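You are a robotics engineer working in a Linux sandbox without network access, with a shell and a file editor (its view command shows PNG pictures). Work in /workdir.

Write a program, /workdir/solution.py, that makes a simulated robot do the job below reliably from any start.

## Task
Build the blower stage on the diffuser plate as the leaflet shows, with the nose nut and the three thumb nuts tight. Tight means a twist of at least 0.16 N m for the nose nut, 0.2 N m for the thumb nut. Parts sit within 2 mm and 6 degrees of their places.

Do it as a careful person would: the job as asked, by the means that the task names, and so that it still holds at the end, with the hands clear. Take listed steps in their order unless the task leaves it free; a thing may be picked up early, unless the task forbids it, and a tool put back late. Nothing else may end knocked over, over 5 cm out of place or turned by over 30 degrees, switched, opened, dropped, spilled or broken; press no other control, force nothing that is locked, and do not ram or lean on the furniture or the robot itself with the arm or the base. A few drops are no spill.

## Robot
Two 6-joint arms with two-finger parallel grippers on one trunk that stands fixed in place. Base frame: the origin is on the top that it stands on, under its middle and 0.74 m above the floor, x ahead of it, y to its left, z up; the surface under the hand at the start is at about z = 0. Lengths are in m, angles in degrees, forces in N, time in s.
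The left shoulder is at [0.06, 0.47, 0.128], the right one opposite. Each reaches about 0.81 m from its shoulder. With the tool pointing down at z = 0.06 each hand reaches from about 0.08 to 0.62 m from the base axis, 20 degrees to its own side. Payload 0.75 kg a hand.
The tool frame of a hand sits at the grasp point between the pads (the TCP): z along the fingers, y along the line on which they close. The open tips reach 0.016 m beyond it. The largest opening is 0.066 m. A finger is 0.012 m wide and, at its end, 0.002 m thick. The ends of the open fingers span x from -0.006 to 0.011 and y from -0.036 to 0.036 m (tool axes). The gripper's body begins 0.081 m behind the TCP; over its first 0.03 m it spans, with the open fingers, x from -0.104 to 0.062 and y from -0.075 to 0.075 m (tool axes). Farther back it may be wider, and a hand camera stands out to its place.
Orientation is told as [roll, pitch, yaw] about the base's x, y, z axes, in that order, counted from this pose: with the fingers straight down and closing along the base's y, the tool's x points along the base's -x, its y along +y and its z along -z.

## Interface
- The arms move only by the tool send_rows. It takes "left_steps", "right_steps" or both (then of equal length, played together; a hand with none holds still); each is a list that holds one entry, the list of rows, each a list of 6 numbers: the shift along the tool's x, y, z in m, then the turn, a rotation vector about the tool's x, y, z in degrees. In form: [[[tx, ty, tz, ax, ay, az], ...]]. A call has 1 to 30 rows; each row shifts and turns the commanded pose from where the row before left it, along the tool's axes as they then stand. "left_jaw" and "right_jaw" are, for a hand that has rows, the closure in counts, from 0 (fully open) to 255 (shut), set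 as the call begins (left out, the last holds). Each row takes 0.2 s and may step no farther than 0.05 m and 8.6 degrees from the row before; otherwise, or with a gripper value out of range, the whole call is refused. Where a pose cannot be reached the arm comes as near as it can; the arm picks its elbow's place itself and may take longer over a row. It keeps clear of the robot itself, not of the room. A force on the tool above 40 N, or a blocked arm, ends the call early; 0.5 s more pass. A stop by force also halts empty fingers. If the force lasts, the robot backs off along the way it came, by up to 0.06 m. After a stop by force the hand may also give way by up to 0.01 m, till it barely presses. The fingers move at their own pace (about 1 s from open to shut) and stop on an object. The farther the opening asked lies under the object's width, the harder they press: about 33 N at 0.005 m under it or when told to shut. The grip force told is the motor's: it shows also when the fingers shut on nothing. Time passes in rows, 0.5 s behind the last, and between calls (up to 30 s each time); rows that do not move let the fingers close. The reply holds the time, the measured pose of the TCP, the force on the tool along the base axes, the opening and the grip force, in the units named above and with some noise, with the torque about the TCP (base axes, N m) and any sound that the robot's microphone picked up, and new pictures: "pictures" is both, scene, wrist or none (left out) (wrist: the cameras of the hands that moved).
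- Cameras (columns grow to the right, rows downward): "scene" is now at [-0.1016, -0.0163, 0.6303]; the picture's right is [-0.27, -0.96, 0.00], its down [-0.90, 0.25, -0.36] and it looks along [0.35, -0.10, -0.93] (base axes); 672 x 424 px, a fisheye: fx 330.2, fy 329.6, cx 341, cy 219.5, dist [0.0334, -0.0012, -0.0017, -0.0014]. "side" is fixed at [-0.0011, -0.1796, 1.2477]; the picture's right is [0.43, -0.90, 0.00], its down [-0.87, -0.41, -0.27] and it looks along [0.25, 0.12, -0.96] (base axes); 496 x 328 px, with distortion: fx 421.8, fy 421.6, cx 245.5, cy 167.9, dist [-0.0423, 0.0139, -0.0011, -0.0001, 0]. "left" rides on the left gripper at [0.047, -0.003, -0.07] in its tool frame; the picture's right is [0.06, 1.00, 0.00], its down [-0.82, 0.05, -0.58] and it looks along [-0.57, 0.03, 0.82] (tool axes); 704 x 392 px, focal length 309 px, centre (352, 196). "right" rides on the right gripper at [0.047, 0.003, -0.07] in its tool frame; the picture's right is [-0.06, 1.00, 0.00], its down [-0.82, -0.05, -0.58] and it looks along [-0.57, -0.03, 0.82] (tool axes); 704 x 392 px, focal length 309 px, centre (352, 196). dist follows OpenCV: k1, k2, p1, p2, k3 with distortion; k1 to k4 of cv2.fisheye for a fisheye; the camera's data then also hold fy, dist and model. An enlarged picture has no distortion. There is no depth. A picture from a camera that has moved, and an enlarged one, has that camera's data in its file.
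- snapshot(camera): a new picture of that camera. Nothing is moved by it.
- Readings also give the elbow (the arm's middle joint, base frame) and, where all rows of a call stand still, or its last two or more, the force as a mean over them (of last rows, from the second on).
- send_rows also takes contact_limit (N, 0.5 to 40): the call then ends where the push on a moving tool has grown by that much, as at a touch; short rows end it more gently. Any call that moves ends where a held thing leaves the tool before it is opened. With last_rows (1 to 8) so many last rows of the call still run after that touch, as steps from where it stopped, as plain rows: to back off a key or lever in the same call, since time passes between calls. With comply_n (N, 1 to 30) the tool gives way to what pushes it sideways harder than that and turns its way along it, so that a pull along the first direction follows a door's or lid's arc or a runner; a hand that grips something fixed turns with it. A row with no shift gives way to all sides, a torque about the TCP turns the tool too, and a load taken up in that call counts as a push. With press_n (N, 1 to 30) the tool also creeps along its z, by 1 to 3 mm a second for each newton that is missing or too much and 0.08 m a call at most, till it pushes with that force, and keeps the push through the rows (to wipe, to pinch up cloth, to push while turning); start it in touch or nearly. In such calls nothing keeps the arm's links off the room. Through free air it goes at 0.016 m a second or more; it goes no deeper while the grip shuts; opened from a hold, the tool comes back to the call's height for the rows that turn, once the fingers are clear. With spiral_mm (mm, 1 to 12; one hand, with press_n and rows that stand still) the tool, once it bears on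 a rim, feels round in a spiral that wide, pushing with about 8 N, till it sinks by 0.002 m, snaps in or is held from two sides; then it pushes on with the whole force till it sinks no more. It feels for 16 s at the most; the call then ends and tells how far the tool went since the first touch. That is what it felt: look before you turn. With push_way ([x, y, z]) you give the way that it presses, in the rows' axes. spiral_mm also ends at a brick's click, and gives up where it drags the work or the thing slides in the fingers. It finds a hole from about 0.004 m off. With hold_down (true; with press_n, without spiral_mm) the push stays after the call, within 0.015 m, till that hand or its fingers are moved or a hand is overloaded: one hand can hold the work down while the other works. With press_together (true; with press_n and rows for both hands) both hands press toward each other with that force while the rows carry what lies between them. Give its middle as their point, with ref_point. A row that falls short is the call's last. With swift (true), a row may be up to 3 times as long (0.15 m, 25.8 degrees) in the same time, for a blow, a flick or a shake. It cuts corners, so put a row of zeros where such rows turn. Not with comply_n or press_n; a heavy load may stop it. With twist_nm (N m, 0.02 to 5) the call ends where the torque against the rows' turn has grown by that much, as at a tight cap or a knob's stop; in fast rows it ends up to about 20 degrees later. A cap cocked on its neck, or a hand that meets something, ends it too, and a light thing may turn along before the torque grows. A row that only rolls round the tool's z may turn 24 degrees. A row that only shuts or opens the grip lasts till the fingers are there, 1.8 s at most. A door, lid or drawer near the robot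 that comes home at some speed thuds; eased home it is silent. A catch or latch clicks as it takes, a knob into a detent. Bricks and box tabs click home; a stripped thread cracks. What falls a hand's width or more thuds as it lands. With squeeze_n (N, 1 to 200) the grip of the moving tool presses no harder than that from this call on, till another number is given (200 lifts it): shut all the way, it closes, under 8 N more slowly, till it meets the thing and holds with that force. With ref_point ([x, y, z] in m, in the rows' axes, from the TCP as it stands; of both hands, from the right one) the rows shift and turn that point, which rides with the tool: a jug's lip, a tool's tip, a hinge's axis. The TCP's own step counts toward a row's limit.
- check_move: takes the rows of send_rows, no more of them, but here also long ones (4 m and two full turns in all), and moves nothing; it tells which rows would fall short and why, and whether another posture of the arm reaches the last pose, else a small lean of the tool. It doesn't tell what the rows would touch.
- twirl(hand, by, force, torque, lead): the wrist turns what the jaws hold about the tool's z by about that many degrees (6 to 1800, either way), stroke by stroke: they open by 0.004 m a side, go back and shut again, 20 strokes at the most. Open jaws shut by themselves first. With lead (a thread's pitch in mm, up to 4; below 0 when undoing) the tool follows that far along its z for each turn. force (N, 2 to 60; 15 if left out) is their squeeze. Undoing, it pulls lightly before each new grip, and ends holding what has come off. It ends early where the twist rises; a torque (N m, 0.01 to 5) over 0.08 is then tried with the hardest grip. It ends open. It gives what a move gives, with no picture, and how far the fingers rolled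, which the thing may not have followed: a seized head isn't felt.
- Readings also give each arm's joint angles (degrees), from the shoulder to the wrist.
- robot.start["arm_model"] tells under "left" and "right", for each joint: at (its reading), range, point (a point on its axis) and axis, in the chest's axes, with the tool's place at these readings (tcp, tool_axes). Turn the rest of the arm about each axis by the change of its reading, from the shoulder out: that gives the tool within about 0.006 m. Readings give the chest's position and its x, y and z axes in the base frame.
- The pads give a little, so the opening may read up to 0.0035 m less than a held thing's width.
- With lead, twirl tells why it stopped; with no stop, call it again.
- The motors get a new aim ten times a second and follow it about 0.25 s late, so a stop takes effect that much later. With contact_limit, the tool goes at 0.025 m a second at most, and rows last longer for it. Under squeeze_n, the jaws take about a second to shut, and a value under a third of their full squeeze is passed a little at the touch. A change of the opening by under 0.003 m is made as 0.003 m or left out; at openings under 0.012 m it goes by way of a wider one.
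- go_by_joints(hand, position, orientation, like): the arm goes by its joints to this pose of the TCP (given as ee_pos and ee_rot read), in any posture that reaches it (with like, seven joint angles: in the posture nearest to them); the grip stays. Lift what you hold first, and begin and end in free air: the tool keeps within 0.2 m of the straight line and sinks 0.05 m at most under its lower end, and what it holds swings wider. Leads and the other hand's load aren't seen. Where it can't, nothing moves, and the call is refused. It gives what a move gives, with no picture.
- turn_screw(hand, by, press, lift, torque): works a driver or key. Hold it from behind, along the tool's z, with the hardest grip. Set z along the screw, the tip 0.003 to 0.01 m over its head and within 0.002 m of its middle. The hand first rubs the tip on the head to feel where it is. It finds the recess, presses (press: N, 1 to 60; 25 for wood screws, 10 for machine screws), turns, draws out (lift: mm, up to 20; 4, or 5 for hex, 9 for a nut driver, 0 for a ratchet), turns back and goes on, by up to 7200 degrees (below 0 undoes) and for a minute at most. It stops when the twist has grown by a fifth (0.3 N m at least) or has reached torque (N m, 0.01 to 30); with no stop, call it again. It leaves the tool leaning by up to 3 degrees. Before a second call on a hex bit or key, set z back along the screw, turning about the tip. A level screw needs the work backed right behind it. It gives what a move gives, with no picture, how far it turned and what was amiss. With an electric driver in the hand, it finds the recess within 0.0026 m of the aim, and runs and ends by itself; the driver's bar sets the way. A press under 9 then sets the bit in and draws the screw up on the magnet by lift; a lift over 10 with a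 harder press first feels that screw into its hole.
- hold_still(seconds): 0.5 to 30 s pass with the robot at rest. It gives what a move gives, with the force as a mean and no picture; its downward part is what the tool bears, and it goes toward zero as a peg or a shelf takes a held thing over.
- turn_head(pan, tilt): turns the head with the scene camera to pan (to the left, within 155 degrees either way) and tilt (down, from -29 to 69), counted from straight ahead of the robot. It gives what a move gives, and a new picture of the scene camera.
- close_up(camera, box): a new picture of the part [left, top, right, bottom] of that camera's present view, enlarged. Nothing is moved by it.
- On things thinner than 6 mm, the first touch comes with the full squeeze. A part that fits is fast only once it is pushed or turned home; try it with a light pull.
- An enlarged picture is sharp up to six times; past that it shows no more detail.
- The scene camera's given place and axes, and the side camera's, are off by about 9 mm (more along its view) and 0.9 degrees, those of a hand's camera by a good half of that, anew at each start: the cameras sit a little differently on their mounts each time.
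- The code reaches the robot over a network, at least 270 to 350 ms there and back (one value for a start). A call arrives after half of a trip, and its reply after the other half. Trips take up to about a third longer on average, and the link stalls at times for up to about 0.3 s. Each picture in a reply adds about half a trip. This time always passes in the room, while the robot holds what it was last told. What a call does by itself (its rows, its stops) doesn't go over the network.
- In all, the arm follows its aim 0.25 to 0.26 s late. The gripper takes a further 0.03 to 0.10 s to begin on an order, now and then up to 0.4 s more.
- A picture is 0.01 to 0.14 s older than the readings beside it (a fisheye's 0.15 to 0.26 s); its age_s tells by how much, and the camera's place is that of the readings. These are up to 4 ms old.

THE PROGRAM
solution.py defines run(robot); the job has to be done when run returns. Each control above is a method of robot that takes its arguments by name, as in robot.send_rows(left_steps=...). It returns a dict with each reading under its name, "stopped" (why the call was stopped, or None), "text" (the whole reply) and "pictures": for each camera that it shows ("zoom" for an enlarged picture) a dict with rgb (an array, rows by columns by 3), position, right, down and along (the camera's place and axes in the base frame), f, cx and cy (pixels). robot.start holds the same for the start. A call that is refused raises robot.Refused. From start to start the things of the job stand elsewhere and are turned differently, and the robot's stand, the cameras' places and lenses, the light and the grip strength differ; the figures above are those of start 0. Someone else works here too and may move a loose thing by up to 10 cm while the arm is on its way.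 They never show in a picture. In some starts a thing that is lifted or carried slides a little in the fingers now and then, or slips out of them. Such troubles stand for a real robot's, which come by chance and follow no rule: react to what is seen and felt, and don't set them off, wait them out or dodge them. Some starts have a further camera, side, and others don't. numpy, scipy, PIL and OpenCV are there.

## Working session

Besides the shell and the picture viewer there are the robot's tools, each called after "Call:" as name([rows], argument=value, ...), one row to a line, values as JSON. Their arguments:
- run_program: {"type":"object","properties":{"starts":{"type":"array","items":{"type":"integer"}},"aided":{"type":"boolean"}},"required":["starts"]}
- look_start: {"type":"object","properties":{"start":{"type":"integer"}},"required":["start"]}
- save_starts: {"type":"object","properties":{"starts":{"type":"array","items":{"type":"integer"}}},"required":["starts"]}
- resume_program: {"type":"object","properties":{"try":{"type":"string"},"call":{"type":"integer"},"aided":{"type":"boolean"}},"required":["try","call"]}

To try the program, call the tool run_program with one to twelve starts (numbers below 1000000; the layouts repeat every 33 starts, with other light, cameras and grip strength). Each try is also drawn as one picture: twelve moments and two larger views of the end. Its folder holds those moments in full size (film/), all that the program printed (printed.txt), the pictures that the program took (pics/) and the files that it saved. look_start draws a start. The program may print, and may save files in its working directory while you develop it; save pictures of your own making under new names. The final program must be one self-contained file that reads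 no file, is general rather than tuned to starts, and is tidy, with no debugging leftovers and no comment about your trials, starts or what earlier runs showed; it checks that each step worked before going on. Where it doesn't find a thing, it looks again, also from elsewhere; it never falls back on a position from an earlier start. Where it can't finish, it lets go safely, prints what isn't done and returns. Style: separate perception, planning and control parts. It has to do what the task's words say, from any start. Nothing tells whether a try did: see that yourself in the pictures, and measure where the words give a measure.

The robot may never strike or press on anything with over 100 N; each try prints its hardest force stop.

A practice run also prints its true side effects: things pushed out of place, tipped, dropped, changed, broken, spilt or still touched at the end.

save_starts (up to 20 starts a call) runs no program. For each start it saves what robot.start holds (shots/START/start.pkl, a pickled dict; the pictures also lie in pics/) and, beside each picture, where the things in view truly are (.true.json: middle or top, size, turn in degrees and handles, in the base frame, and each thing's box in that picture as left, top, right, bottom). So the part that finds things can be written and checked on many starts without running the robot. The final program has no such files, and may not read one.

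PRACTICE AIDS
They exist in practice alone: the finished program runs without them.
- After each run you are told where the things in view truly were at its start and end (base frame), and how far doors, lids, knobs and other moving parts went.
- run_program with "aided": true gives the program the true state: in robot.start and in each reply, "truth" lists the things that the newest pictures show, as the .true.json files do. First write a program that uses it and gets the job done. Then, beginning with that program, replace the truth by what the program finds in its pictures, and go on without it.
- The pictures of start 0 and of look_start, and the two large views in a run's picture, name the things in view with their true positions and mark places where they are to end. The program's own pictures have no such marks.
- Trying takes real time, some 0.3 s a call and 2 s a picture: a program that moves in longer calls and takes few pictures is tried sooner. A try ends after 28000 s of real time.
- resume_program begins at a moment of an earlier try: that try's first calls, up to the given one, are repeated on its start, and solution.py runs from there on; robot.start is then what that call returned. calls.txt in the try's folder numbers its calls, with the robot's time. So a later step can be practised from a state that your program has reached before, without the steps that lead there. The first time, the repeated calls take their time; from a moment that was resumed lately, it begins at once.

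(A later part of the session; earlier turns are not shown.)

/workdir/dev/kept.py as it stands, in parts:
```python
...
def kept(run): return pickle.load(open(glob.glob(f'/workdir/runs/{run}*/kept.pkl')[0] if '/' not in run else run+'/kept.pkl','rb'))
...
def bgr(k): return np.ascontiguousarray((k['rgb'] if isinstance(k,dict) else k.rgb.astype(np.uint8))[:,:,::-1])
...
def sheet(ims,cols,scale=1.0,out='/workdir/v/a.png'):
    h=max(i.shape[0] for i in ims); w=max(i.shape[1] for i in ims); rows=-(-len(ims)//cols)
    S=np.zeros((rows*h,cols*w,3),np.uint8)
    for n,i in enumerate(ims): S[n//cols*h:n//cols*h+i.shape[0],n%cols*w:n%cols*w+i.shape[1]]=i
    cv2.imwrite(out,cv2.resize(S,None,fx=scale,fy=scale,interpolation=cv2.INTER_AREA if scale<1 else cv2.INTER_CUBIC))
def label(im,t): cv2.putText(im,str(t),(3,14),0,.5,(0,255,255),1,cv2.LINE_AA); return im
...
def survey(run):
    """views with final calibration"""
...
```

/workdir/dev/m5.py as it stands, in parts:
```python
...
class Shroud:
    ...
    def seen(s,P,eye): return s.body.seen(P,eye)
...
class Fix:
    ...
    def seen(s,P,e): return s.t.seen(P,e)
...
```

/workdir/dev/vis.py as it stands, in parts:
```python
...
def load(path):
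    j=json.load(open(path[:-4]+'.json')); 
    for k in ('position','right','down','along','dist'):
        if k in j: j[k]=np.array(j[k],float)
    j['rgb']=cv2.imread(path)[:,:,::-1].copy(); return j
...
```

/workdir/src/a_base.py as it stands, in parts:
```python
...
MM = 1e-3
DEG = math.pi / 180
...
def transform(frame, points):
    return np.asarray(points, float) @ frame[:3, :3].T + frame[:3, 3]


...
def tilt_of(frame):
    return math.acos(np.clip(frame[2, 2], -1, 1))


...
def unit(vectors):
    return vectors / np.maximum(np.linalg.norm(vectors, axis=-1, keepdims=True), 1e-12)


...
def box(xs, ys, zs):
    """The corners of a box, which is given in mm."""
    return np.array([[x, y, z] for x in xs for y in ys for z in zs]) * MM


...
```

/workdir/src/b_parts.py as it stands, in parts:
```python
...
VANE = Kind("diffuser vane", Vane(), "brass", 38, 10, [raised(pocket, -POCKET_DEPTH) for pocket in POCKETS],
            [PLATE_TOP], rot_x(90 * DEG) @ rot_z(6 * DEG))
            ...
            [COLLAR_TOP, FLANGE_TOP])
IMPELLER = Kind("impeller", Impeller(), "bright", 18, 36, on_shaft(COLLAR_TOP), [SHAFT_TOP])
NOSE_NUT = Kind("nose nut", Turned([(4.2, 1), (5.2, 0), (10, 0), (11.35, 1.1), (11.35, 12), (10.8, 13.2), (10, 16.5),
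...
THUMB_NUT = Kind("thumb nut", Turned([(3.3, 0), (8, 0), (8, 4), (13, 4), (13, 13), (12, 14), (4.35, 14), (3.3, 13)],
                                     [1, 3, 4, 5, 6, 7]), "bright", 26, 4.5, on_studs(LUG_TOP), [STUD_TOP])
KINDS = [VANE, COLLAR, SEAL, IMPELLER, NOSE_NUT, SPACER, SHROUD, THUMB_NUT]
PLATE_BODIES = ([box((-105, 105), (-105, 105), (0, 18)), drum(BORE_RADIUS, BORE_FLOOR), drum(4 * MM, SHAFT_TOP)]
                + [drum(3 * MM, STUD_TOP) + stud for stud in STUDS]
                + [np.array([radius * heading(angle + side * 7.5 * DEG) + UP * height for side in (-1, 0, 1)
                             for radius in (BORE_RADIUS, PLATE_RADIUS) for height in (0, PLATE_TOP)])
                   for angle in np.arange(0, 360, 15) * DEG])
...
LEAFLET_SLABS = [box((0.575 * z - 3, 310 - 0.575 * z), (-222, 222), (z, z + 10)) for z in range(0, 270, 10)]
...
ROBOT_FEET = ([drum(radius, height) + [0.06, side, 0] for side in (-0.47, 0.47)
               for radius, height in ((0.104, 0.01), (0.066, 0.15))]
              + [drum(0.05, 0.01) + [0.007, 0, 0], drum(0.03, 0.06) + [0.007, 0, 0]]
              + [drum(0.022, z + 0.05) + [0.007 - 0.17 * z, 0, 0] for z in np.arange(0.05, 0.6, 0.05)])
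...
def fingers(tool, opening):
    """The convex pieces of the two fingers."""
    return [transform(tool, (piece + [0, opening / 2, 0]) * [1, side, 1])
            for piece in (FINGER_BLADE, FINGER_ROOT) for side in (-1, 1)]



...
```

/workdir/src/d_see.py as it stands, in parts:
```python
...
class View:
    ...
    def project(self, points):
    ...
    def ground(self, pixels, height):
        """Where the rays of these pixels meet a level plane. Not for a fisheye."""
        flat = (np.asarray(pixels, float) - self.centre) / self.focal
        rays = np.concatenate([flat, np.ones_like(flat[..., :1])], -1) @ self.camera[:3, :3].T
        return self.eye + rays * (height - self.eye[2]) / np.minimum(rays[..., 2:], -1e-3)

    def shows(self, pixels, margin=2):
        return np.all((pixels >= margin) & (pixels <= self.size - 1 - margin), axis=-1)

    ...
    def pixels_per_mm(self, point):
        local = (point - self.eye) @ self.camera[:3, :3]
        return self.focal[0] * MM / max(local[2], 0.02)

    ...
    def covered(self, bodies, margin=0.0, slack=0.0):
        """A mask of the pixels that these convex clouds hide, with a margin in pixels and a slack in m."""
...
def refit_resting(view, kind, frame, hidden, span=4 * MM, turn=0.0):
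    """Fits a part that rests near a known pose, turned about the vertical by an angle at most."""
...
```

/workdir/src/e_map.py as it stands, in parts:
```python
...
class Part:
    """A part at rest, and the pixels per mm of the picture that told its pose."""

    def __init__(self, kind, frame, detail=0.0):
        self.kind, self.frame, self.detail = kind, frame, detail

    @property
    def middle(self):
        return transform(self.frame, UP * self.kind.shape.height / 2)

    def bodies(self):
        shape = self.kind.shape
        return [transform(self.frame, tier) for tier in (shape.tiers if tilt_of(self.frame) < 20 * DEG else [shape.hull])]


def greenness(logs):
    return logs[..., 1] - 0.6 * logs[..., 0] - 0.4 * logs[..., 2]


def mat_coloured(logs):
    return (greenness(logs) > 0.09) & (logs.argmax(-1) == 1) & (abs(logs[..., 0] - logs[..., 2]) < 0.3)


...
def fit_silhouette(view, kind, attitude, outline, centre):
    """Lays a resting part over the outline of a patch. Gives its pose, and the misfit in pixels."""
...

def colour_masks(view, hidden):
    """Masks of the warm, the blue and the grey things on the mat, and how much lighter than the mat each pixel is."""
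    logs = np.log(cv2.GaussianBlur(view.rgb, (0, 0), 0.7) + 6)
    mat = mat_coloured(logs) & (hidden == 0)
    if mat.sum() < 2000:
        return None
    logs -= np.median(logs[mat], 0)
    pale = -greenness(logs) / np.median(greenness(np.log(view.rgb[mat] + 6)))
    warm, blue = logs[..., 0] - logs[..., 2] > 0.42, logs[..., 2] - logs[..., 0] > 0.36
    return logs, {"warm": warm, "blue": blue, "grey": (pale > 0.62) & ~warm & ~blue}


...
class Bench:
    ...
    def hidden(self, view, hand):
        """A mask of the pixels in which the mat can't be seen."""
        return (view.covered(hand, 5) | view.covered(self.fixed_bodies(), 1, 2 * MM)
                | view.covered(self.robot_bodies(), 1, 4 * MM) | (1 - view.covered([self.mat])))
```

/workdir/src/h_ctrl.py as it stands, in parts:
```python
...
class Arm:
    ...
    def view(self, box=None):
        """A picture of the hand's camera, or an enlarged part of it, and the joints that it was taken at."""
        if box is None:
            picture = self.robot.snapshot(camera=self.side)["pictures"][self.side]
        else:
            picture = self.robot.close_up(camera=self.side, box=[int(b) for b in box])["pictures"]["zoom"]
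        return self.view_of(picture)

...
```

```bash
cd /workdir; cat dev/xhelp.py dev/e12.py dev/e13.py
```

```text
PINCH = np.array([3.8, 0, 13]) * MM
def grip_of(kind, lean=0.0, yaw=0.0, x=3.8):
    T = tool_down(np.zeros(3), yaw, lean)
    return inverse(shifted(T, UP * (kind.tips + (2.5 + 3 * abs(math.sin(lean))) * MM) - T[:3, :3] @ np.array([x, 0, 13]) * MM))
def back(T, d): return nudged(T, [0, 0, -d, 0, 0, 0])
def over(a, T, z=.16):
    up = raised(a.tool, max(0, z - a.tool[2, 3]))
    while a.model.joints(up) is None and up[2, 3] > a.tool[2, 3]: up = raised(up, -.01)
    top = raised(T, max(0, z - T[2, 3]))
    while a.model.joints(top) is None and top[2, 3] > T[2, 3]: top = raised(top, -.01)
    a.follow([q for q in (a.model.joints(up), a.model.joints(top)) if q is not None] + [a.reach(T)], rest=1)
def zoom_on(a, kind, held):
    v = View(dict(rgb=np.zeros((2, 2, 3)), f=309.2, cx=352, cy=196), a.tool @ a.model.mount); u = v.project(transform(a.tool @ held, kind.shape.hull))
    lo, hi = u.min(0) - 22, u.max(0) + 22; hh = min(196, max((hi - lo)[1] / 2, (hi - lo)[0] / 2 * 392 / 704, 40)); w = hh * 704 / 392; c = np.clip((lo + hi) / 2, [w, hh], [704 - w, 392 - hh])
    return a.view([c[0] - w, c[1] - hh, c[0] + w, c[1] + hh])
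def rel(A, B): return (step_between(A, B) / ([MM] * 3 + [DEG] * 3)).round(1)
def pick(a, kind, frame, grip, turn=0.0):
    G = frame @ inverse(grip); over(a, back(G, kind.shape.height - kind.tips + .02)); a.jaws(min(.066, kind.width + .018))
    v = zoom_on(a, kind, inverse(a.tool) @ frame); f = refit_resting(v, kind, frame, v.covered(fingers(a.tool, a.opening), 3), span=6 * MM, turn=turn); keep('pre', v, kind=kind.name, frame=f.frame, tool=a.tool, opening=a.opening)
    F = f.frame if turn else pose(frame[:3, :3], f.frame[:3, 3]); G = F @ inverse(grip)
    a.slide(raised(G, .004), rest=0); a.line_up(np.eye(4), G, 1.0 * MM); a.sink(np.eye(4), G[2, 3], 1.2 * MM, 4)
    print(kind.name, 'pick', rel(G, a.tool), round(f.share, 2), (f.frame[:3, 3] / MM).round(1), end=' ')
    a.command([a.resting()], rest=0); a.jaws(0); held = inverse(a.tool) @ F; held[1, 3] = 0; print(a.opening, a.reply['clock'])
    a.slide(raised(a.tool, .03), rest=0)
    return held
def measure(a, kind, held, tag='held'):
    v = zoom_on(a, kind, held); T = a.model.tool(v.joints); f = fit_held(v, kind, T, a.opening, T @ held); keep(tag, v, kind=kind.name, frame=f.frame, tool=T, opening=a.opening, prior=T @ held)
    new = inverse(T) @ f.frame; print(' held', round(f.share, 2), rel(held, new))
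    return new
def hover(a, held, goal, gap):
    q = a.reach(goal @ inverse(held)); L = np.linalg.norm(forward(q)[:2, 3]); q[1] -= (gap + .012) / L
    over(a, a.model.tool(q), .19)
def put(a, kind, held, seat, top, there=False, engage=5 * MM):
    entry = raised(seat, top - seat[2, 3])
    if not there: hover(a, held, entry, .007)
    else:
        q = a.reach(entry @ inverse(held)); q[1] -= .019 / np.linalg.norm(forward(q)[:2, 3]); a.follow([q], rest=1)
    held = measure(a, kind, held)
    for dx, dy in ((0, 0), (1, 0), (-1, 0), (0, 1), (0, -1)):
        a.sink(held, top + .006, 1.5 * MM, 3); a.line_up(held, shifted(entry, np.array([dx, dy, -1]) * MM), .45 * MM); r0 = rel(entry, a.tool @ held)
        z = a.sink(held, top - engage, 1.5 * MM, 8); print(' try', r0[:3], rel(entry, a.tool @ held))
        if z < top - 2.5 * MM or engage < 3 * MM: break
        a.slide(raised(a.tool, .01), rest=0)
    else: raise Trouble('no entry')
    if engage < 3 * MM: return held
    if z > seat[2, 3] + .008: a.slide(raised(seat, .005) @ inverse(held), pace=.006, rest=0)
    z = a.sink(held, seat[2, 3] - 3 * MM, 1 * MM, 4); print(' seat', rel(seat, a.tool @ held))
    release(a, kind, seat)
def release(a, kind, seat):
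    a.command([a.resting()], rest=0); a.jaws(min(.066, kind.width + .012)); a.slide(back(a.tool, .04), rest=1)
    keep('after', zoom_on(a, kind, inverse(a.tool) @ seat), kind=kind.name, frame=seat, tool=a.tool, opening=a.opening)
def azim(a, p): return math.atan2(p[1] - a.model.base[1, 3], p[0] - a.model.base[0, 3])
def at(a, p, extra=0): return pose(rot_z(azim(a, p) + extra), p)

def say(r): print('   ', r['clock'], r['stopped'], [l for l in r['text'].split('\n') if not l.startswith(('left_', 'right_', 'chest', 'head', 'clock'))])
def screw(a, kind, held, axis, top, torque, lead):
    entry = at(a, axis + UP * top); hover(a, held, entry, .007); held = measure(a, kind, held)
    a.sink(held, top + .006, 1.5 * MM, 3); a.line_up(held, raised(entry, -.001), .4 * MM); r0 = rel(entry, a.tool @ held)
    z = a.sink(held, top - .012, 1.5 * MM, 5); print(' nut', r0[:3], rel(entry, a.tool @ held)); keep('on', zoom_on(a, kind, held), kind=kind.name, frame=a.tool @ held)
    for n in range(6):
        r = a.robot.twirl(hand=a.side, by=720, force=15, torque=torque, lead=lead); a._note(r); say(r); print('   ', rel(entry, a.tool @ held), a.opening, a.joints / DEG)
        keep('twirl', zoom_on(a, kind, held), kind=kind.name, frame=a.tool @ held)
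        if 'twist' in r['text'] or r['stopped']: break
    rows = [[0, 0, -.02, 0, 0, 0]] * 3; a._note(a.robot.send_rows(**{a.side + '_steps': [rows]})); a.anchor(a.joints)
def main(robot):
    a = stored_arm(robot, 'left'); robot.go_by_joints(hand='right', position=[0.25, -.5, 0.25], orientation=[0, 0, 0])
    a.anchor(backward(inverse(a.shoulder) @ tool_down([0.25, .35, 0.22], 0)))
    for kind, p, z, top in ((COLLAR, (.102, .343), FLANGE_TOP, SHAFT_TOP), (SEAL, (.381, .28), BORE_FLOOR, FLANGE_TOP + .01), (IMPELLER, (.505, .375), FLANGE_TOP + .01, SHAFT_TOP)):
        held = pick(a, kind, at(a, np.array([p[0] - .31, p[1], 0])), grip_of(kind, 25 * DEG if kind is COLLAR else 0))
        if kind is SEAL: hover(a, held, at(a, UP * SHAFT_TOP), .007); a.slide(at(a, UP * .075) @ inverse(held))
        put(a, kind, held, at(a, UP * z, 150 * DEG if kind is COLLAR else 0), top, kind is SEAL)
    # stand the nut up
    kind = NOSE_NUT; yaw = -6.7 * DEG; F = pose(rot_z(yaw) @ rot_y(90 * DEG), [-.0078, .3096, .0115]); c = transform(F, UP * .008)
    G = tool_down(np.zeros(3), yaw, 33 * DEG); G = shifted(G, c - G[:3, :3] @ np.array([3.8, 0, 11]) * MM); print(G[:3, 2], a.reach(G) / DEG)
    over(a, back(G, .04), .14); a.jaws(.04); a.slide(raised(G, .004), rest=0); a.line_up(np.eye(4), G, 1.0 * MM); a.sink(np.eye(4), G[2, 3], 1.2 * MM, 4); print('nose pick', rel(G, a.tool))
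    a.command([a.resting()], rest=0); a.jaws(0); held = inverse(a.tool) @ F; held[1, 3] = 0; print(a.opening); a.slide(raised(a.tool, .04), rest=0)
    held = measure(a, kind, held)
    for turn in (0, 15, 30, 45, 60, 75, 90):
        P = tool_down(np.zeros(3), azim(a, c) + turn * DEG, -45 * DEG); P = shifted(P, c * [1, 1, 0] - (P @ held)[:3, 3]); P = raised(P, -transform(P @ held, kind.shape.hull)[:, 2].min())
        if a.model.joints(P) is not None and a.model.joints(back(P, .05)) is not None and a.model.joints(P)[4] > 45 * DEG: break
    print(turn, a.model.joints(P) / DEG); print('tilt', tilt_of(P @ held) / DEG, transform(P, np.vstack(fingers(np.eye(4), .022)))[:, 2].min())
    over(a, raised(P, .015), .08); z = a.sink(np.eye(4), P[2, 3] - .001, 1 * MM, 3); print('stand', rel(P, a.tool))
    a.command([a.resting()], rest=0); a.jaws(.04); a.slide(back(a.tool, .04), rest=1); keep('stood', zoom_on(a, kind, inverse(a.tool) @ pose(None, c * [1, 1, 0])))
    held = pick(a, kind, at(a, c * [1, 1, 0]), grip_of(kind, x=0.3))
    screw(a, kind, held, np.zeros(3), SHAFT_TOP, .25, 1.25)
    a.follow([backward(inverse(a.shoulder) @ tool_down([0.25, .5, 0.25], 0))])
    a = stored_arm(robot, 'right'); a.anchor(backward(inverse(a.shoulder) @ tool_down([0.25, -.45, 0.22], 0)))
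    for p, k, lean in (((.158, -.174), 1, 0), ((.45, -.068), 0, -10), ((.087, -.3), 2, 0)):
        held = pick(a, SPACER, at(a, np.array([p[0] - .31, p[1], 0])), grip_of(SPACER, lean * DEG))
        put(a, SPACER, held, at(a, STUDS[k] + UP * PLATE_TOP), STUD_TOP)
    F = pose(rot_z(-137 * DEG), [.397 - .31, -.417, 0]); best = None
    held = pick(a, SHROUD, F, grip_of(SHROUD, 0, azim(a, F[:3, 3]) + 137 * DEG), turn=60 * DEG)
    seat = min((pose(rot_z(120 * k * DEG), UP * .066) for k in range(3)), key=lambda S: abs(wrap(yaw_of(S @ inverse(held)) + math.pi - azim(a, S[:3, 3]))))
    put(a, SHROUD, held, seat, STUD_TOP)
    for p, k in (((.363, -.151), 2), ((.228, -.45), 1)):
        held = pick(a, THUMB_NUT, at(a, np.array([p[0] - .31, p[1], 0])), grip_of(THUMB_NUT, x=0.3))
        screw(a, THUMB_NUT, held, STUDS[k], STUD_TOP, .3, 1.0)

def extra(r): return [l for l in r['text'].split('\n') if not l.startswith(('left_', 'right_', 'chest', 'head', 'clock', 'left joints', 'right joints'))]
def roll(a, to, step=22, first=0, **o):
    q = backward(a.aim); n = math.ceil(abs(to - q[5] / DEG) / step); d = round((to - q[5] / DEG) / n, 2)
    a._note(a.robot.send_rows(**{a.side + '_steps': [[[0.] * 6] * first + [[0, 0, 0, 0, 0, d]] * n]}, **o)); a.aim = forward(a.joints) if a.reply['stopped'] else nudged(a.aim, [0, 0, 0, 0, 0, d * n * DEG])
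def screw(a, kind, axis, z0, zend, pitch, tips, tests):
    S = a.side
    def held_at(x): return pose(FINGERS_DOWN, np.array([x, 0, 15.5 + tips]) * MM)
    def state(t, x=0):
        F = a.tool @ held_at(x); r = a.reply
        print(t, r['clock'], ((F[:3, 3] - axis) / MM).round(1), 'q6', round(a.joints[5] / DEG, 1), 'lag', round((a.joints - backward(a.aim))[5] / DEG, 2), 'T', r[S + '_ft_torque'][2], 'F', r[S + '_wrist_force'], r[S + '_opening'], r[S + '_grasp_force'], [e[:60] for e in extra(r)])
    def centre(z, x):
        h = held_at(x); F = a.tool @ h; goal = pose(rot_z(yaw_of(F)), axis + UP * z)
        if F[2, 3] < z - .002: a.slide(raised(a.tool, z - F[2, 3] + .003), rest=0)
        a.sink(h, z, 1 * MM, 3); a.line_up(h, pose(rot_z(yaw_of(a.tool @ h)), axis + UP * (a.tool @ h)[2, 3]), .5 * MM); a.command([a.resting()], rest=0)
    op = round(255 * (1 - (kind.width + .009) / .066)); turned = 0
    for n in range(22):
        q0 = a.joints[5]; roll(a, 155, first=1, twist_nm=.12, **{S + '_jaw': 255}); turned += a.joints[5] - q0
        if n % 3 == 0 or a.reply['stopped']: state('turn')
        stop = a.reply['stopped']
        if stop: a.command([a.resting()], rest=0)
        roll(a, -155 if not stop else -60, first=1, **{S + '_jaw': op})
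        if stop: break
        centre(max(zend, z0 - turned / 2 / math.pi * pitch), .5)
    print('turns', turned / 2 / math.pi)
    for x, tips in tests:
        if x is None:
            centre(zend, 1); r = a.robot.twirl(hand=S, by=60, force=60, torque=.3); a._note(r); state('twirl'); print(extra(r)); a.aim = forward(a.joints); continue
        centre(zend, x); a.jaws(0); state('grip', x); out = []
        for n in range(9):
            roll(a, backward(a.aim)[5] / DEG + 3, 1.5); out.append((round((a.joints - backward(a.aim))[5] / DEG, 2), a.reply[S + '_ft_torque'][2]))
        print(x, tips, ' '.join(f'{l:.2f}/{t:.2f}' for l, t in out)); state('end', x); a.command([a.resting()], rest=0); roll(a, -60, first=1, **{S + '_jaw': op})
    a._note(a.robot.send_rows(**{S + '_steps': [[[0, 0, -.02, 0, 0, 0]] * 3]})); a.anchor(a.joints); keep('end', zoom_on(a, kind, inverse(a.tool) @ pose(None, axis + UP * zend)), kind=kind.name, frame=pose(None, axis + UP * zend))
def nut_on(a, kind, held, axis, top):
    entry = at(a, axis + UP * top); hover(a, held, entry, .007); held = measure(a, kind, held)
    for dx, dy in ((0, 0), (1, 0), (-1, 0), (0, 1), (0, -1)):
        a.sink(held, top + .006, 1.5 * MM, 3); a.line_up(held, shifted(entry, np.array([dx, dy, -1]) * MM), .4 * MM); r0 = rel(entry, a.tool @ held)
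        z = a.sink(held, top - .012, 1.5 * MM, 5); print(' nut', r0[:3], rel(entry, a.tool @ held))
        if z < top - .0017: return z
        a.slide(raised(a.tool, .01), rest=0)
    raise Trouble('nut')
def main(robot):
    robot.start = dict(robot.start); robot.start['arm_model'] = {h: dict(point=SH[h]) for h in SH}; robot.start['pictures'] = {}
    r = robot.hold_still(seconds=0.5); robot.start.update({k: v for k, v in r.items() if k != 'pictures'})
    a = stored_arm(robot, 'left'); a.aim = forward(np.array(AIM))
    screw(a, NOSE_NUT, np.zeros(3), .0989, .092, 1.25 * MM, 1, [(0.5, 1), (2, 1), (3.5, 1), (.5, -5), (2, -5), (None, 0)])
    a.follow([backward(inverse(a.shoulder) @ tool_down([0.25, .5, 0.25], 0))])
    a = stored_arm(robot, 'right'); a.anchor(backward(inverse(a.shoulder) @ tool_down([0.25, -.45, 0.22], 0)))
    for p, k, lean in (((.158, -.174), 1, -12), ((.45, -.068), 0, -12), ((.087, -.3), 2, 0)):
        held = pick(a, SPACER, at(a, np.array([p[0] - .31, p[1], 0])), grip_of(SPACER, lean * DEG))
        put(a, SPACER, held, at(a, STUDS[k] + UP * PLATE_TOP), STUD_TOP)
    F = pose(rot_z(-137 * DEG), [.397 - .31, -.417, 0]); best = None
    held = pick(a, SHROUD, F, grip_of(SHROUD, 0, azim(a, F[:3, 3]) + 137 * DEG), turn=60 * DEG)
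    seat = min((pose(rot_z(120 * k * DEG), UP * .066) for k in range(3)), key=lambda S: abs(wrap(yaw_of(S @ inverse(held)) + math.pi - azim(a, S[:3, 3]))))
    a.slide(raised(a.tool, .1)); put(a, SHROUD, held, seat, STUD_TOP)
    for p, k in (((.363, -.151), 2),):
        held = pick(a, THUMB_NUT, at(a, np.array([p[0] - .31, p[1], 0])), grip_of(THUMB_NUT, x=1))
        z = nut_on(a, THUMB_NUT, held, STUDS[k], STUD_TOP)
        screw(a, THUMB_NUT, STUDS[k], z, .072, 1 * MM, 3, [(0.5, 3), (2, 3), (3.5, 3), (None, 3)])
```

View /workdir/start0/pics/000_scene.png

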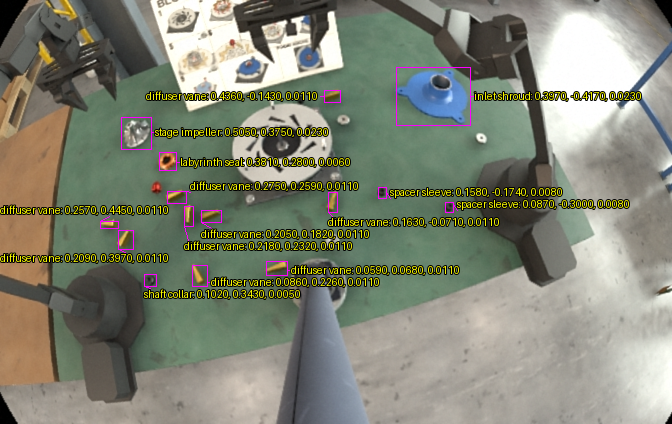

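```bash
cd /workdir; cat > /tmp/b.py <<'E'
exec(open('/workdir/dev/kept.py').read())
B,M,V=survey('026_start13')
ims=[label(bgr(v),f"{i} {v.k['side']} {v.k['tag']}") for i,v in enumerate(V) if v.k['tag']=='survey']
sheet(ims,3,0.75)
E
python3 /tmp/b.py; ls runs | tail -30; ls shots/0; ls shots/0/pics
```

```text
002_start1
004_start0
005_start0
006_start0
007_start0
007_start1
008_start0
008_start1
009_start0
010_start0
011_start3
012_start3
013_start3
014_start0
015_start0
016_start0
017_start0
018_start0
019_start22
020_start0
021_start0
022_start0
023_start0
024_start0
025_start0
026_start13
026_start18
026_start25
026_start5
pics
start.pkl
000_left.json
000_left.png
000_left.true.json
000_right.json
000_right.png
000_right.true.json
000_scene.json
000_scene.png
000_scene.true.json
000_side.json
000_side.png
000_side.true.json
```

View /workdir/v/a.png

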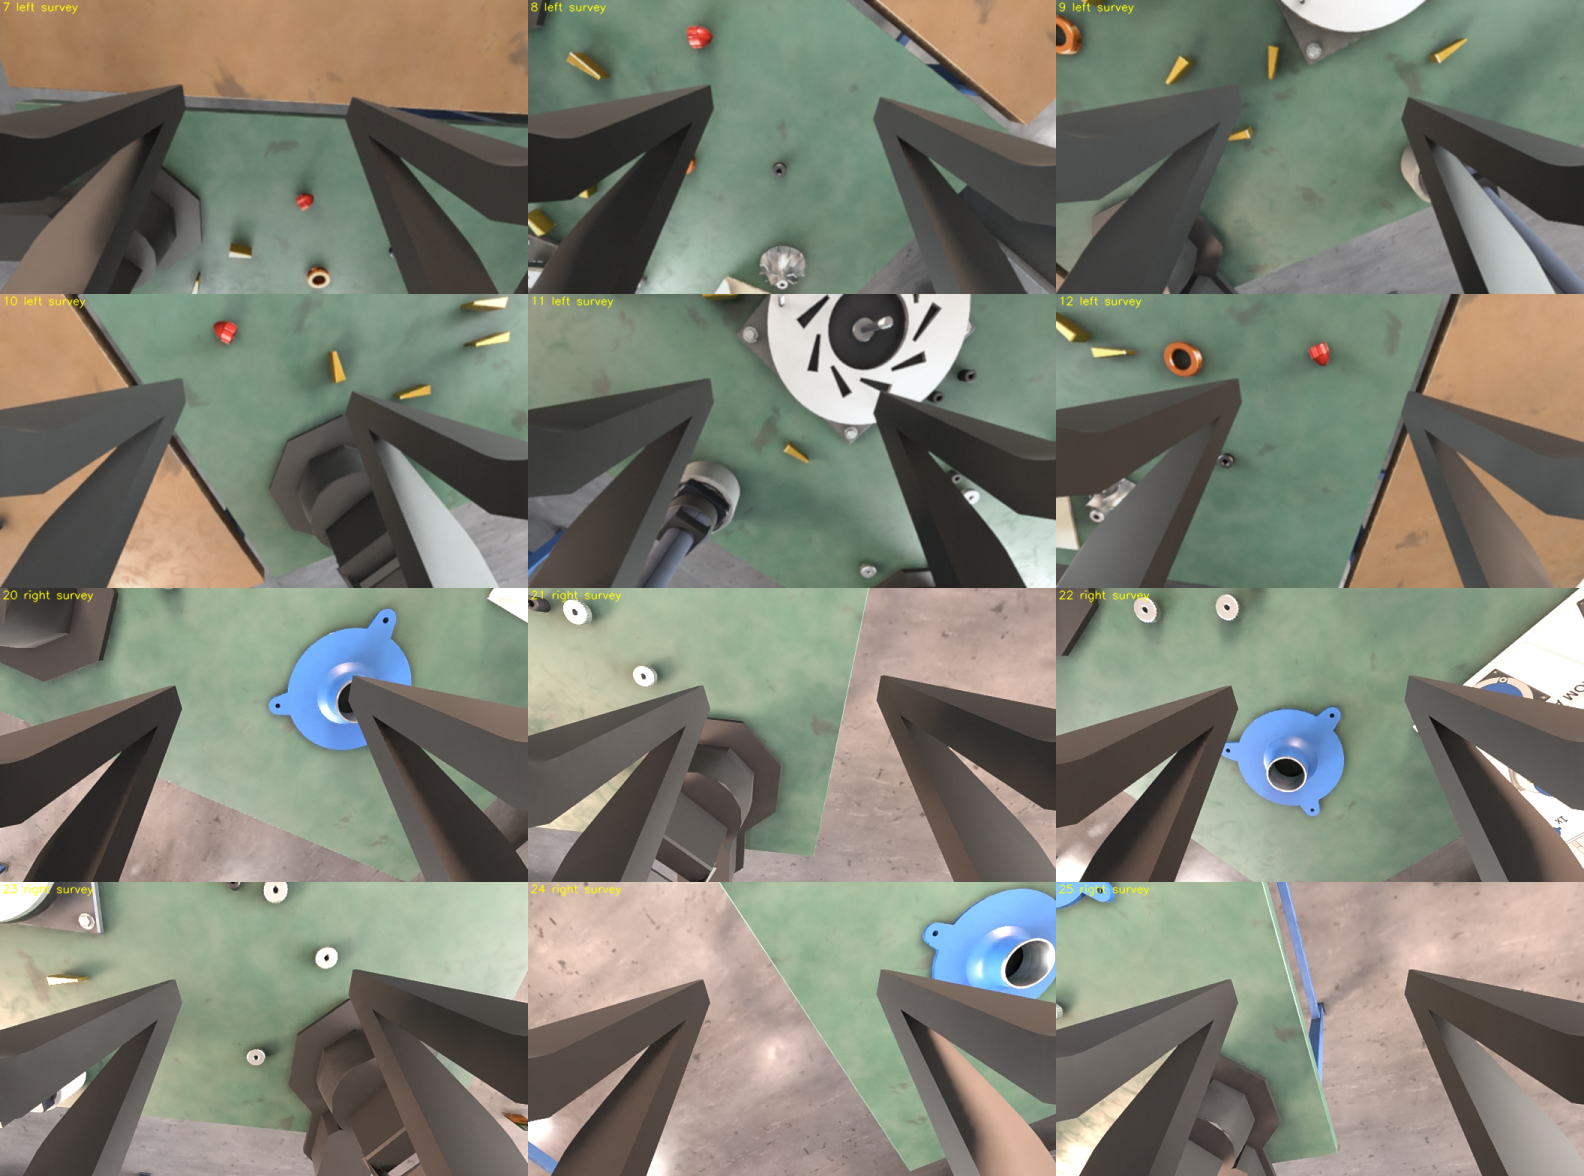

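```bash
cd /workdir; cat > /tmp/b.py <<'E'
exec(open('/workdir/dev/kept.py').read())
PL=pickle.load(open('dev/plates.pkl','rb')); ims=[]
for s in (5,13,18,25):
    B,M,V=survey(f'026_start{s}'); P=np.r_[np.round(np.array(PL[s][0])[:2],2),0]; T={}
    for v in V:
        for t in v.k['truth']: T[tuple(t['centre'])]=t
    print(s,len(T),sorted(t['name'][-12:] for t in T.values()))
    for t in T.values():
        if not any(n in t['name'] for n in('collar','spacer','nut')): continue
        c=np.array(t['centre'])-P; n=0
        for v in V:
            hid=B.hidden(v,fingers(v.tool,.066)); u=v.project(c)
            if not v.shows(u,20) or hid[int(u[1]),int(u[0])] or n>=3: continue
            r=int(26*v.pixels_per_mm(c)); n+=1
            ims.append(label(cv2.resize(cv2.getRectSubPix(bgr(v),(2*r,2*r),tuple(u)),(130,130),interpolation=cv2.INTER_CUBIC),f"{t['name'].split()[-1][:5]} {v.pixels_per_mm(c):.1f}"))
print(len(ims)); sheet(ims[:96],12)
E
python3 /tmp/b.py; grep -n "check_move" -B3 -A6 dev/e10.py dev/e11.py | head -60
```

```text
5 16 ['age impeller', 'byrinth seal', 'iffuser vane', 'iffuser vane', 'iffuser vane', 'iffuser vane', 'iffuser vane', 'iffuser vane', 'iffuser vane', 'iffuser vane', 'iffuser vane', 'inlet shroud', 'pacer sleeve', 'pacer sleeve', 'pacer sleeve', 'shaft collar']
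13 16 ['age impeller', 'byrinth seal', 'iffuser vane', 'iffuser vane', 'iffuser vane', 'iffuser vane', 'iffuser vane', 'iffuser vane', 'iffuser vane', 'iffuser vane', 'iffuser vane', 'inlet shroud', 'pacer sleeve', 'pacer sleeve', 'pacer sleeve', 'shaft collar']
18 16 ['age impeller', 'byrinth seal', 'iffuser vane', 'iffuser vane', 'iffuser vane', 'iffuser vane', 'iffuser vane', 'iffuser vane', 'iffuser vane', 'iffuser vane', 'iffuser vane', 'inlet shroud', 'pacer sleeve', 'pacer sleeve', 'pacer sleeve', 'shaft collar']
25 16 ['age impeller', 'byrinth seal', 'iffuser vane', 'iffuser vane', 'iffuser vane', 'iffuser vane', 'iffuser vane', 'iffuser vane', 'iffuser vane', 'iffuser vane', 'iffuser vane', 'inlet shroud', 'pacer sleeve', 'pacer sleeve', 'pacer sleeve', 'shaft collar']
48
dev/e11.py-12-        poses = poses[:[q is None for q in qs + [None]].index(True)]
dev/e11.py-13-        q0 = backward(a.aim); path = [forward(blend(q0, qs[0], s)) for s in np.linspace(0, 1, 7)] + [inverse(a.shoulder) @ T for T in poses[1:]]
dev/e11.py-14-        rows = [step_between(p, q) / [1, 1, 1, DEG, DEG, DEG] for p, q in zip(path, path[1:])]
dev/e11.py:15:        try: r = robot.check_move(left_steps=[[x.tolist() for x in rows]])
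dev/e11.py-16-        except robot.Refused as e: r = {'text': 'refused ' + str(e)}
dev/e11.py-17-        robot.log.append(('probe', dict(tag=tag, poses=poses), r['text']))
dev/e11.py-18-    S = np.array([.06, .47, 0])
dev/e11.py-19-    def tips(p, yaw, lean):
dev/e11.py-20-        T = tool_down(np.zeros(3), yaw * DEG, lean * DEG); return shifted(T, p - T[:3, :3] @ np.array([3.8, 0, 13]) * MM)
dev/e11.py-21-    for op in (.022, .05):
```

View /workdir/v/a.png

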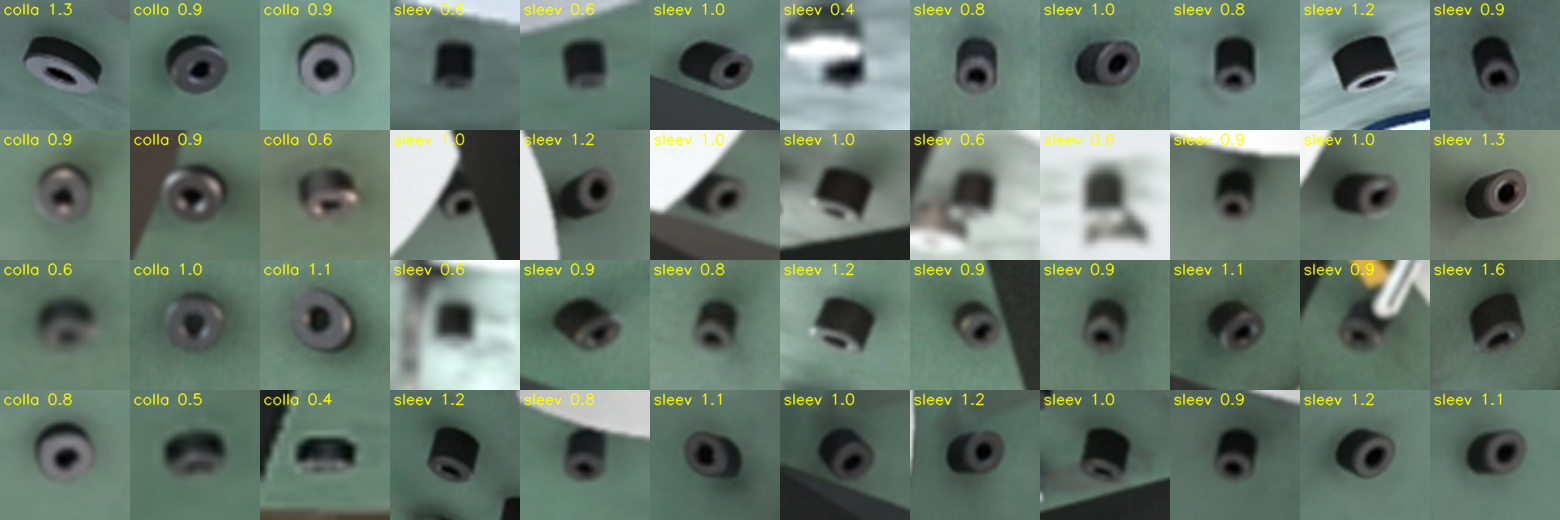

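```bash
cd /workdir; cp -r src bak/src_a; python3 - <<'E'
s=open('src/e_map.py').read()
head=s[:s.index('def colour_masks')]
head=head.replace('''    def __init__(self, kind, frame, detail=0.0):
        self.kind, self.frame, self.detail = kind, frame, detail
''','''    def __init__(self, kind, frame, detail=0.0):
        self.kind, self.frame, self.detail = kind, frame, detail

    @property
    def upright(self):
        return tilt_of(self.frame) < 20 * DEG
''').replace("(shape.tiers if tilt_of(self.frame) < 20 * DEG else [shape.hull])","(shape.tiers if self.upright else [shape.hull])")
tail='''class Patch:
    """Pixels of one colour family that stand out from the mat."""

    def __init__(self, view, family, pixels, contour, logs, blind):
        self.mask = cv2.fillPoly(np.zeros_like(pixels), [contour if family == "blue" else cv2.convexHull(contour)], 1)
        outline = cv2.findContours(self.mask, cv2.RETR_EXTERNAL, cv2.CHAIN_APPROX_NONE)[0][0][:, 0]
        free = cv2.dilate(blind, np.ones((5, 5)))[outline[:, 1], outline[:, 0]] == 0
        self.outline, self.whole = outline[free][::1 + free.sum() // 120].astype(float), free.mean()
        self.box, self.centre = np.r_[outline.min(0), outline.max(0)], outline.mean(0)
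        self.spot = view.ground(self.centre, 0.01)
        self.detail, self.steepness = view.pixels_per_mm(self.spot), unit(view.eye - self.spot)[2]
        self.area = self.mask.sum() * (MM / self.detail) ** 2
        self.colour = family
        if family == "warm":
            red, green, blue = np.median(logs[(self.mask & pixels) > 0], 0)
            self.colour = "brass" if red - green < 0.5 else "orange" if green - blue > 0.2 else "red"

    def candidates(self):
        """The kinds of part that the patch might be."""
        if self.whole < 0.6 or self.steepness < 0.55:
            return []
        return [kind for kind in KINDS if kind.colour == self.colour
                and (0.2 if kind is VANE else 0.9) < self.area / kind.shape.radius ** 2 < 11]


def find_patches(view, hidden):
    """The warm, blue and grey patches on the mat, and a mask of the bare mat."""
    logs = np.log(cv2.GaussianBlur(view.rgb, (0, 0), 0.7) + 6)
    mat = mat_coloured(logs) & (hidden == 0)
    if mat.sum() < 2000:
        return [], np.zeros_like(mat)
    typical = np.median(logs[mat], 0)
    logs -= typical
    light = logs.mean(2)
    mat &= light > -0.8
    span = (int(50 * view.pixels_per_mm(view.ground(view.centre, 0))) | 1,) * 2
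    around = cv2.blur(light * mat, span) / (cv2.blur(mat.astype(np.float32), span) + 0.02)
    warm, blue = logs[..., 0] - logs[..., 2] > 0.42, logs[..., 2] - logs[..., 0] > 0.36
    grey = ((-greenness(logs) > 0.62 * greenness(typical)) | (light < around - 0.6)) & ~warm & ~blue
    blind, patches = np.pad(hidden[1:-1, 1:-1], 1, constant_values=1), []
    for family, mask in (("blue", blue), ("warm", warm), ("grey", grey)):
        pixels = cv2.morphologyEx((mask & (blind == 0)).astype(np.uint8), cv2.MORPH_OPEN, np.ones((3, 3)))
        pixels = cv2.morphologyEx(pixels, cv2.MORPH_CLOSE, np.ones((3, 3)))
        for contour in cv2.findContours(pixels, cv2.RETR_EXTERNAL, cv2.CHAIN_APPROX_NONE)[0]:
            detail = view.pixels_per_mm(view.ground(contour[0, 0], 0.01))
            if cv2.contourArea(cv2.convexHull(contour)) > max(25, 80 * detail ** 2):
                patches.append(Patch(view, family, pixels, contour, logs, blind))
        for patch in patches:
            blind = blind | cv2.dilate(patch.mask, np.ones((3, 3)))
    return patches, (blind == 0) & ~(warm | blue | grey)


def identify(view, patch, hidden):
    """The part that a patch is, or None."""
    best, least = None, 0.3
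    for kind in patch.candidates():
        for attitude in kind.attitudes:
            frame, misfit = fit_silhouette(view, kind, attitude, patch.outline, patch.centre)
            if misfit < 1.6:
                fit = refit_resting(view, kind, frame, hidden)
                if fit.share - 0.25 * misfit > least:
                    best, least = Part(kind, fit.frame, patch.detail * patch.whole ** 3), fit.share - 0.25 * misfit
    return best


class Bench:
    """What is known to stand where."""

    SHARP = 1.9

    def __init__(self, base, mat, leaflet):
        self.base, self.mat, self.leaflet = base, mat, leaflet
        self.loose, self.seated = [], []

    def free_seats(self, kind):
        taken = [part.frame[:3, 3] for part in self.seated if part.kind is kind]
        return [seat for seat in kind.seats if all(np.linalg.norm(seat[:3, 3] - place) > 0.01 for place in taken)]

    def loose_ones(self, kind):
        return [part for part in self.loose if part.kind is kind]

    def robot_bodies(self):
        return [transform(self.base, body) for body in ROBOT_FEET]

    def fixed_bodies(self):
        return (PLATE_BODIES + [transform(self.leaflet, slab) for slab in LEAFLET_SLABS]
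                + [body for part in self.seated for body in part.bodies()])

    def on_mat(self, points, margin):
        outline = self.mat[:, :2].astype(np.float32)
        return np.array([cv2.pointPolygonTest(outline, (x, y), True) > margin for x, y in points[:, :2]])

    def hidden(self, view, hand):
        """A mask of the pixels in which the mat can't be seen."""
        return (view.covered(hand, 2, 0.8 * MM) | view.covered(self.fixed_bodies(), 1, 2 * MM)
                | view.covered(self.robot_bodies(), 1, 4 * MM) | (1 - view.covered([self.mat])))

    def enter(self, part):
        """Puts a part on the map, in place of those that it would overlap."""
        def apart(other):
            room = 0.35 * (part.kind.shape.radius + other.kind.shape.radius)
            return np.linalg.norm((other.middle - part.middle)[:2]) > room

        self.loose = [other for other in self.loose if apart(other)] + [part]

    def update(self, view, hand):
        """Takes in a picture. Gives the patches that need a closer look, and a mask of the pixels accounted for."""
        hidden = self.hidden(view, hand)
        patches, bare = find_patches(view, hidden)
        for part in list(self.loose):
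            outline = view.covered([transform(part.frame, piece) for piece in part.kind.shape.pieces]) > 0
            shown = (outline & (hidden == 0)).sum()
            expected = 0.4 * (part.kind.shape.radius / MM * view.pixels_per_mm(part.middle)) ** 2
            if shown > max(60, expected, 0.6 * outline.sum()) and (outline & bare).sum() > 0.93 * shown:
                self.loose.remove(part)
        doubts = []
        for patch in patches:
            known = view.covered([body for part in self.loose for body in part.bodies()], 1, 4 * MM)
            if (patch.mask & known).sum() > 0.75 * patch.mask.sum() or not patch.candidates():
                continue
            if patch.detail < self.SHARP and max(patch.box[2:] - patch.box[:2]) < 150:
                doubts.append(patch)
            elif part := identify(view, patch, hidden):
                self.enter(part)
        return doubts, bare | (view.covered([body for part in self.loose for body in part.bodies()], 1, 4 * MM) > 0)
'''
open('src/e_map.py','w').write(head+tail)
b=open('src/b_parts.py').read()
b=b.replace('"dark"','"grey"').replace('"bright"','"grey"').replace("[1, 3, 4, 5, 6, 7])","[1, 3, 4, 5, 6, 7])")
open('src/b_parts.py','w').write(b)
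E
python3 --version; grep -n "fall short" -r runs/019*/printed.txt | head -3; python3 - <<'E'
import pickle
L=pickle.load(open('/workdir/runs/019_start22/log.pkl','rb'))
n=0
for name,k,r in L:
    if name=='check_move' and 'left hand would fall short' in r:
        n+=1
        if n in(1,9,20): print(r, len(k['left_steps'][0]))
print([r for name,k,r in L if name=='check_move' and 'left hand would fall short' not in r][:1])
E
```

```text
Python 3.13.15
{'stopped': None, 'text': "left hand would fall short: row 19, 20, 21, 22, 23, 24, 25, 26, 27, 28, 29 (row 19: the arm would meet the robot's body; short by 0.005 m and 0.0 degrees; no clear posture reaches the last pose from here)", 'left hand would fall short': "row 19, 20, 21, 22, 23, 24, 25, 26, 27, 28, 29 (row 19: the arm would meet the robot's body; short by 0.005 m and 0.0 degrees; no clear posture reaches the last pose from here)", 'pictures': {}} 29
{'stopped': None, 'text': "left hand would fall short: row 24, 25, 26, 27, 28, 29 (row 24: the arm would meet the robot's body; short by 0.005 m and 0.0 degrees; no clear posture reaches the last pose from here)", 'left hand would fall short': "row 24, 25, 26, 27, 28, 29 (row 24: the arm would meet the robot's body; short by 0.005 m and 0.0 degrees; no clear posture reaches the last pose from here)", 'pictures': {}} 29
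{'stopped': None, 'text': "left hand would fall short: row 15, 16, 17, 18, 19, 20, 21, 22, 23, 24, 25, 26, 27, 28, 29 (row 15: the arm would meet the robot's body; short by 0.008 m and 0.0 degrees; no clear posture reaches the last pose from here)", 'left hand would fall short': "row 15, 16, 17, 18, 19, 20, 21, 22, 23, 24, 25, 26, 27, 28, 29 (row 15: the arm would meet the robot's body; short by 0.008 m and 0.0 degrees; no clear posture reaches the last pose from here)", 'pictures': {}} 29
[{'stopped': None, 'text': 'every row is in reach', 'every row is in reach': '', 'pictures': {}}]
```

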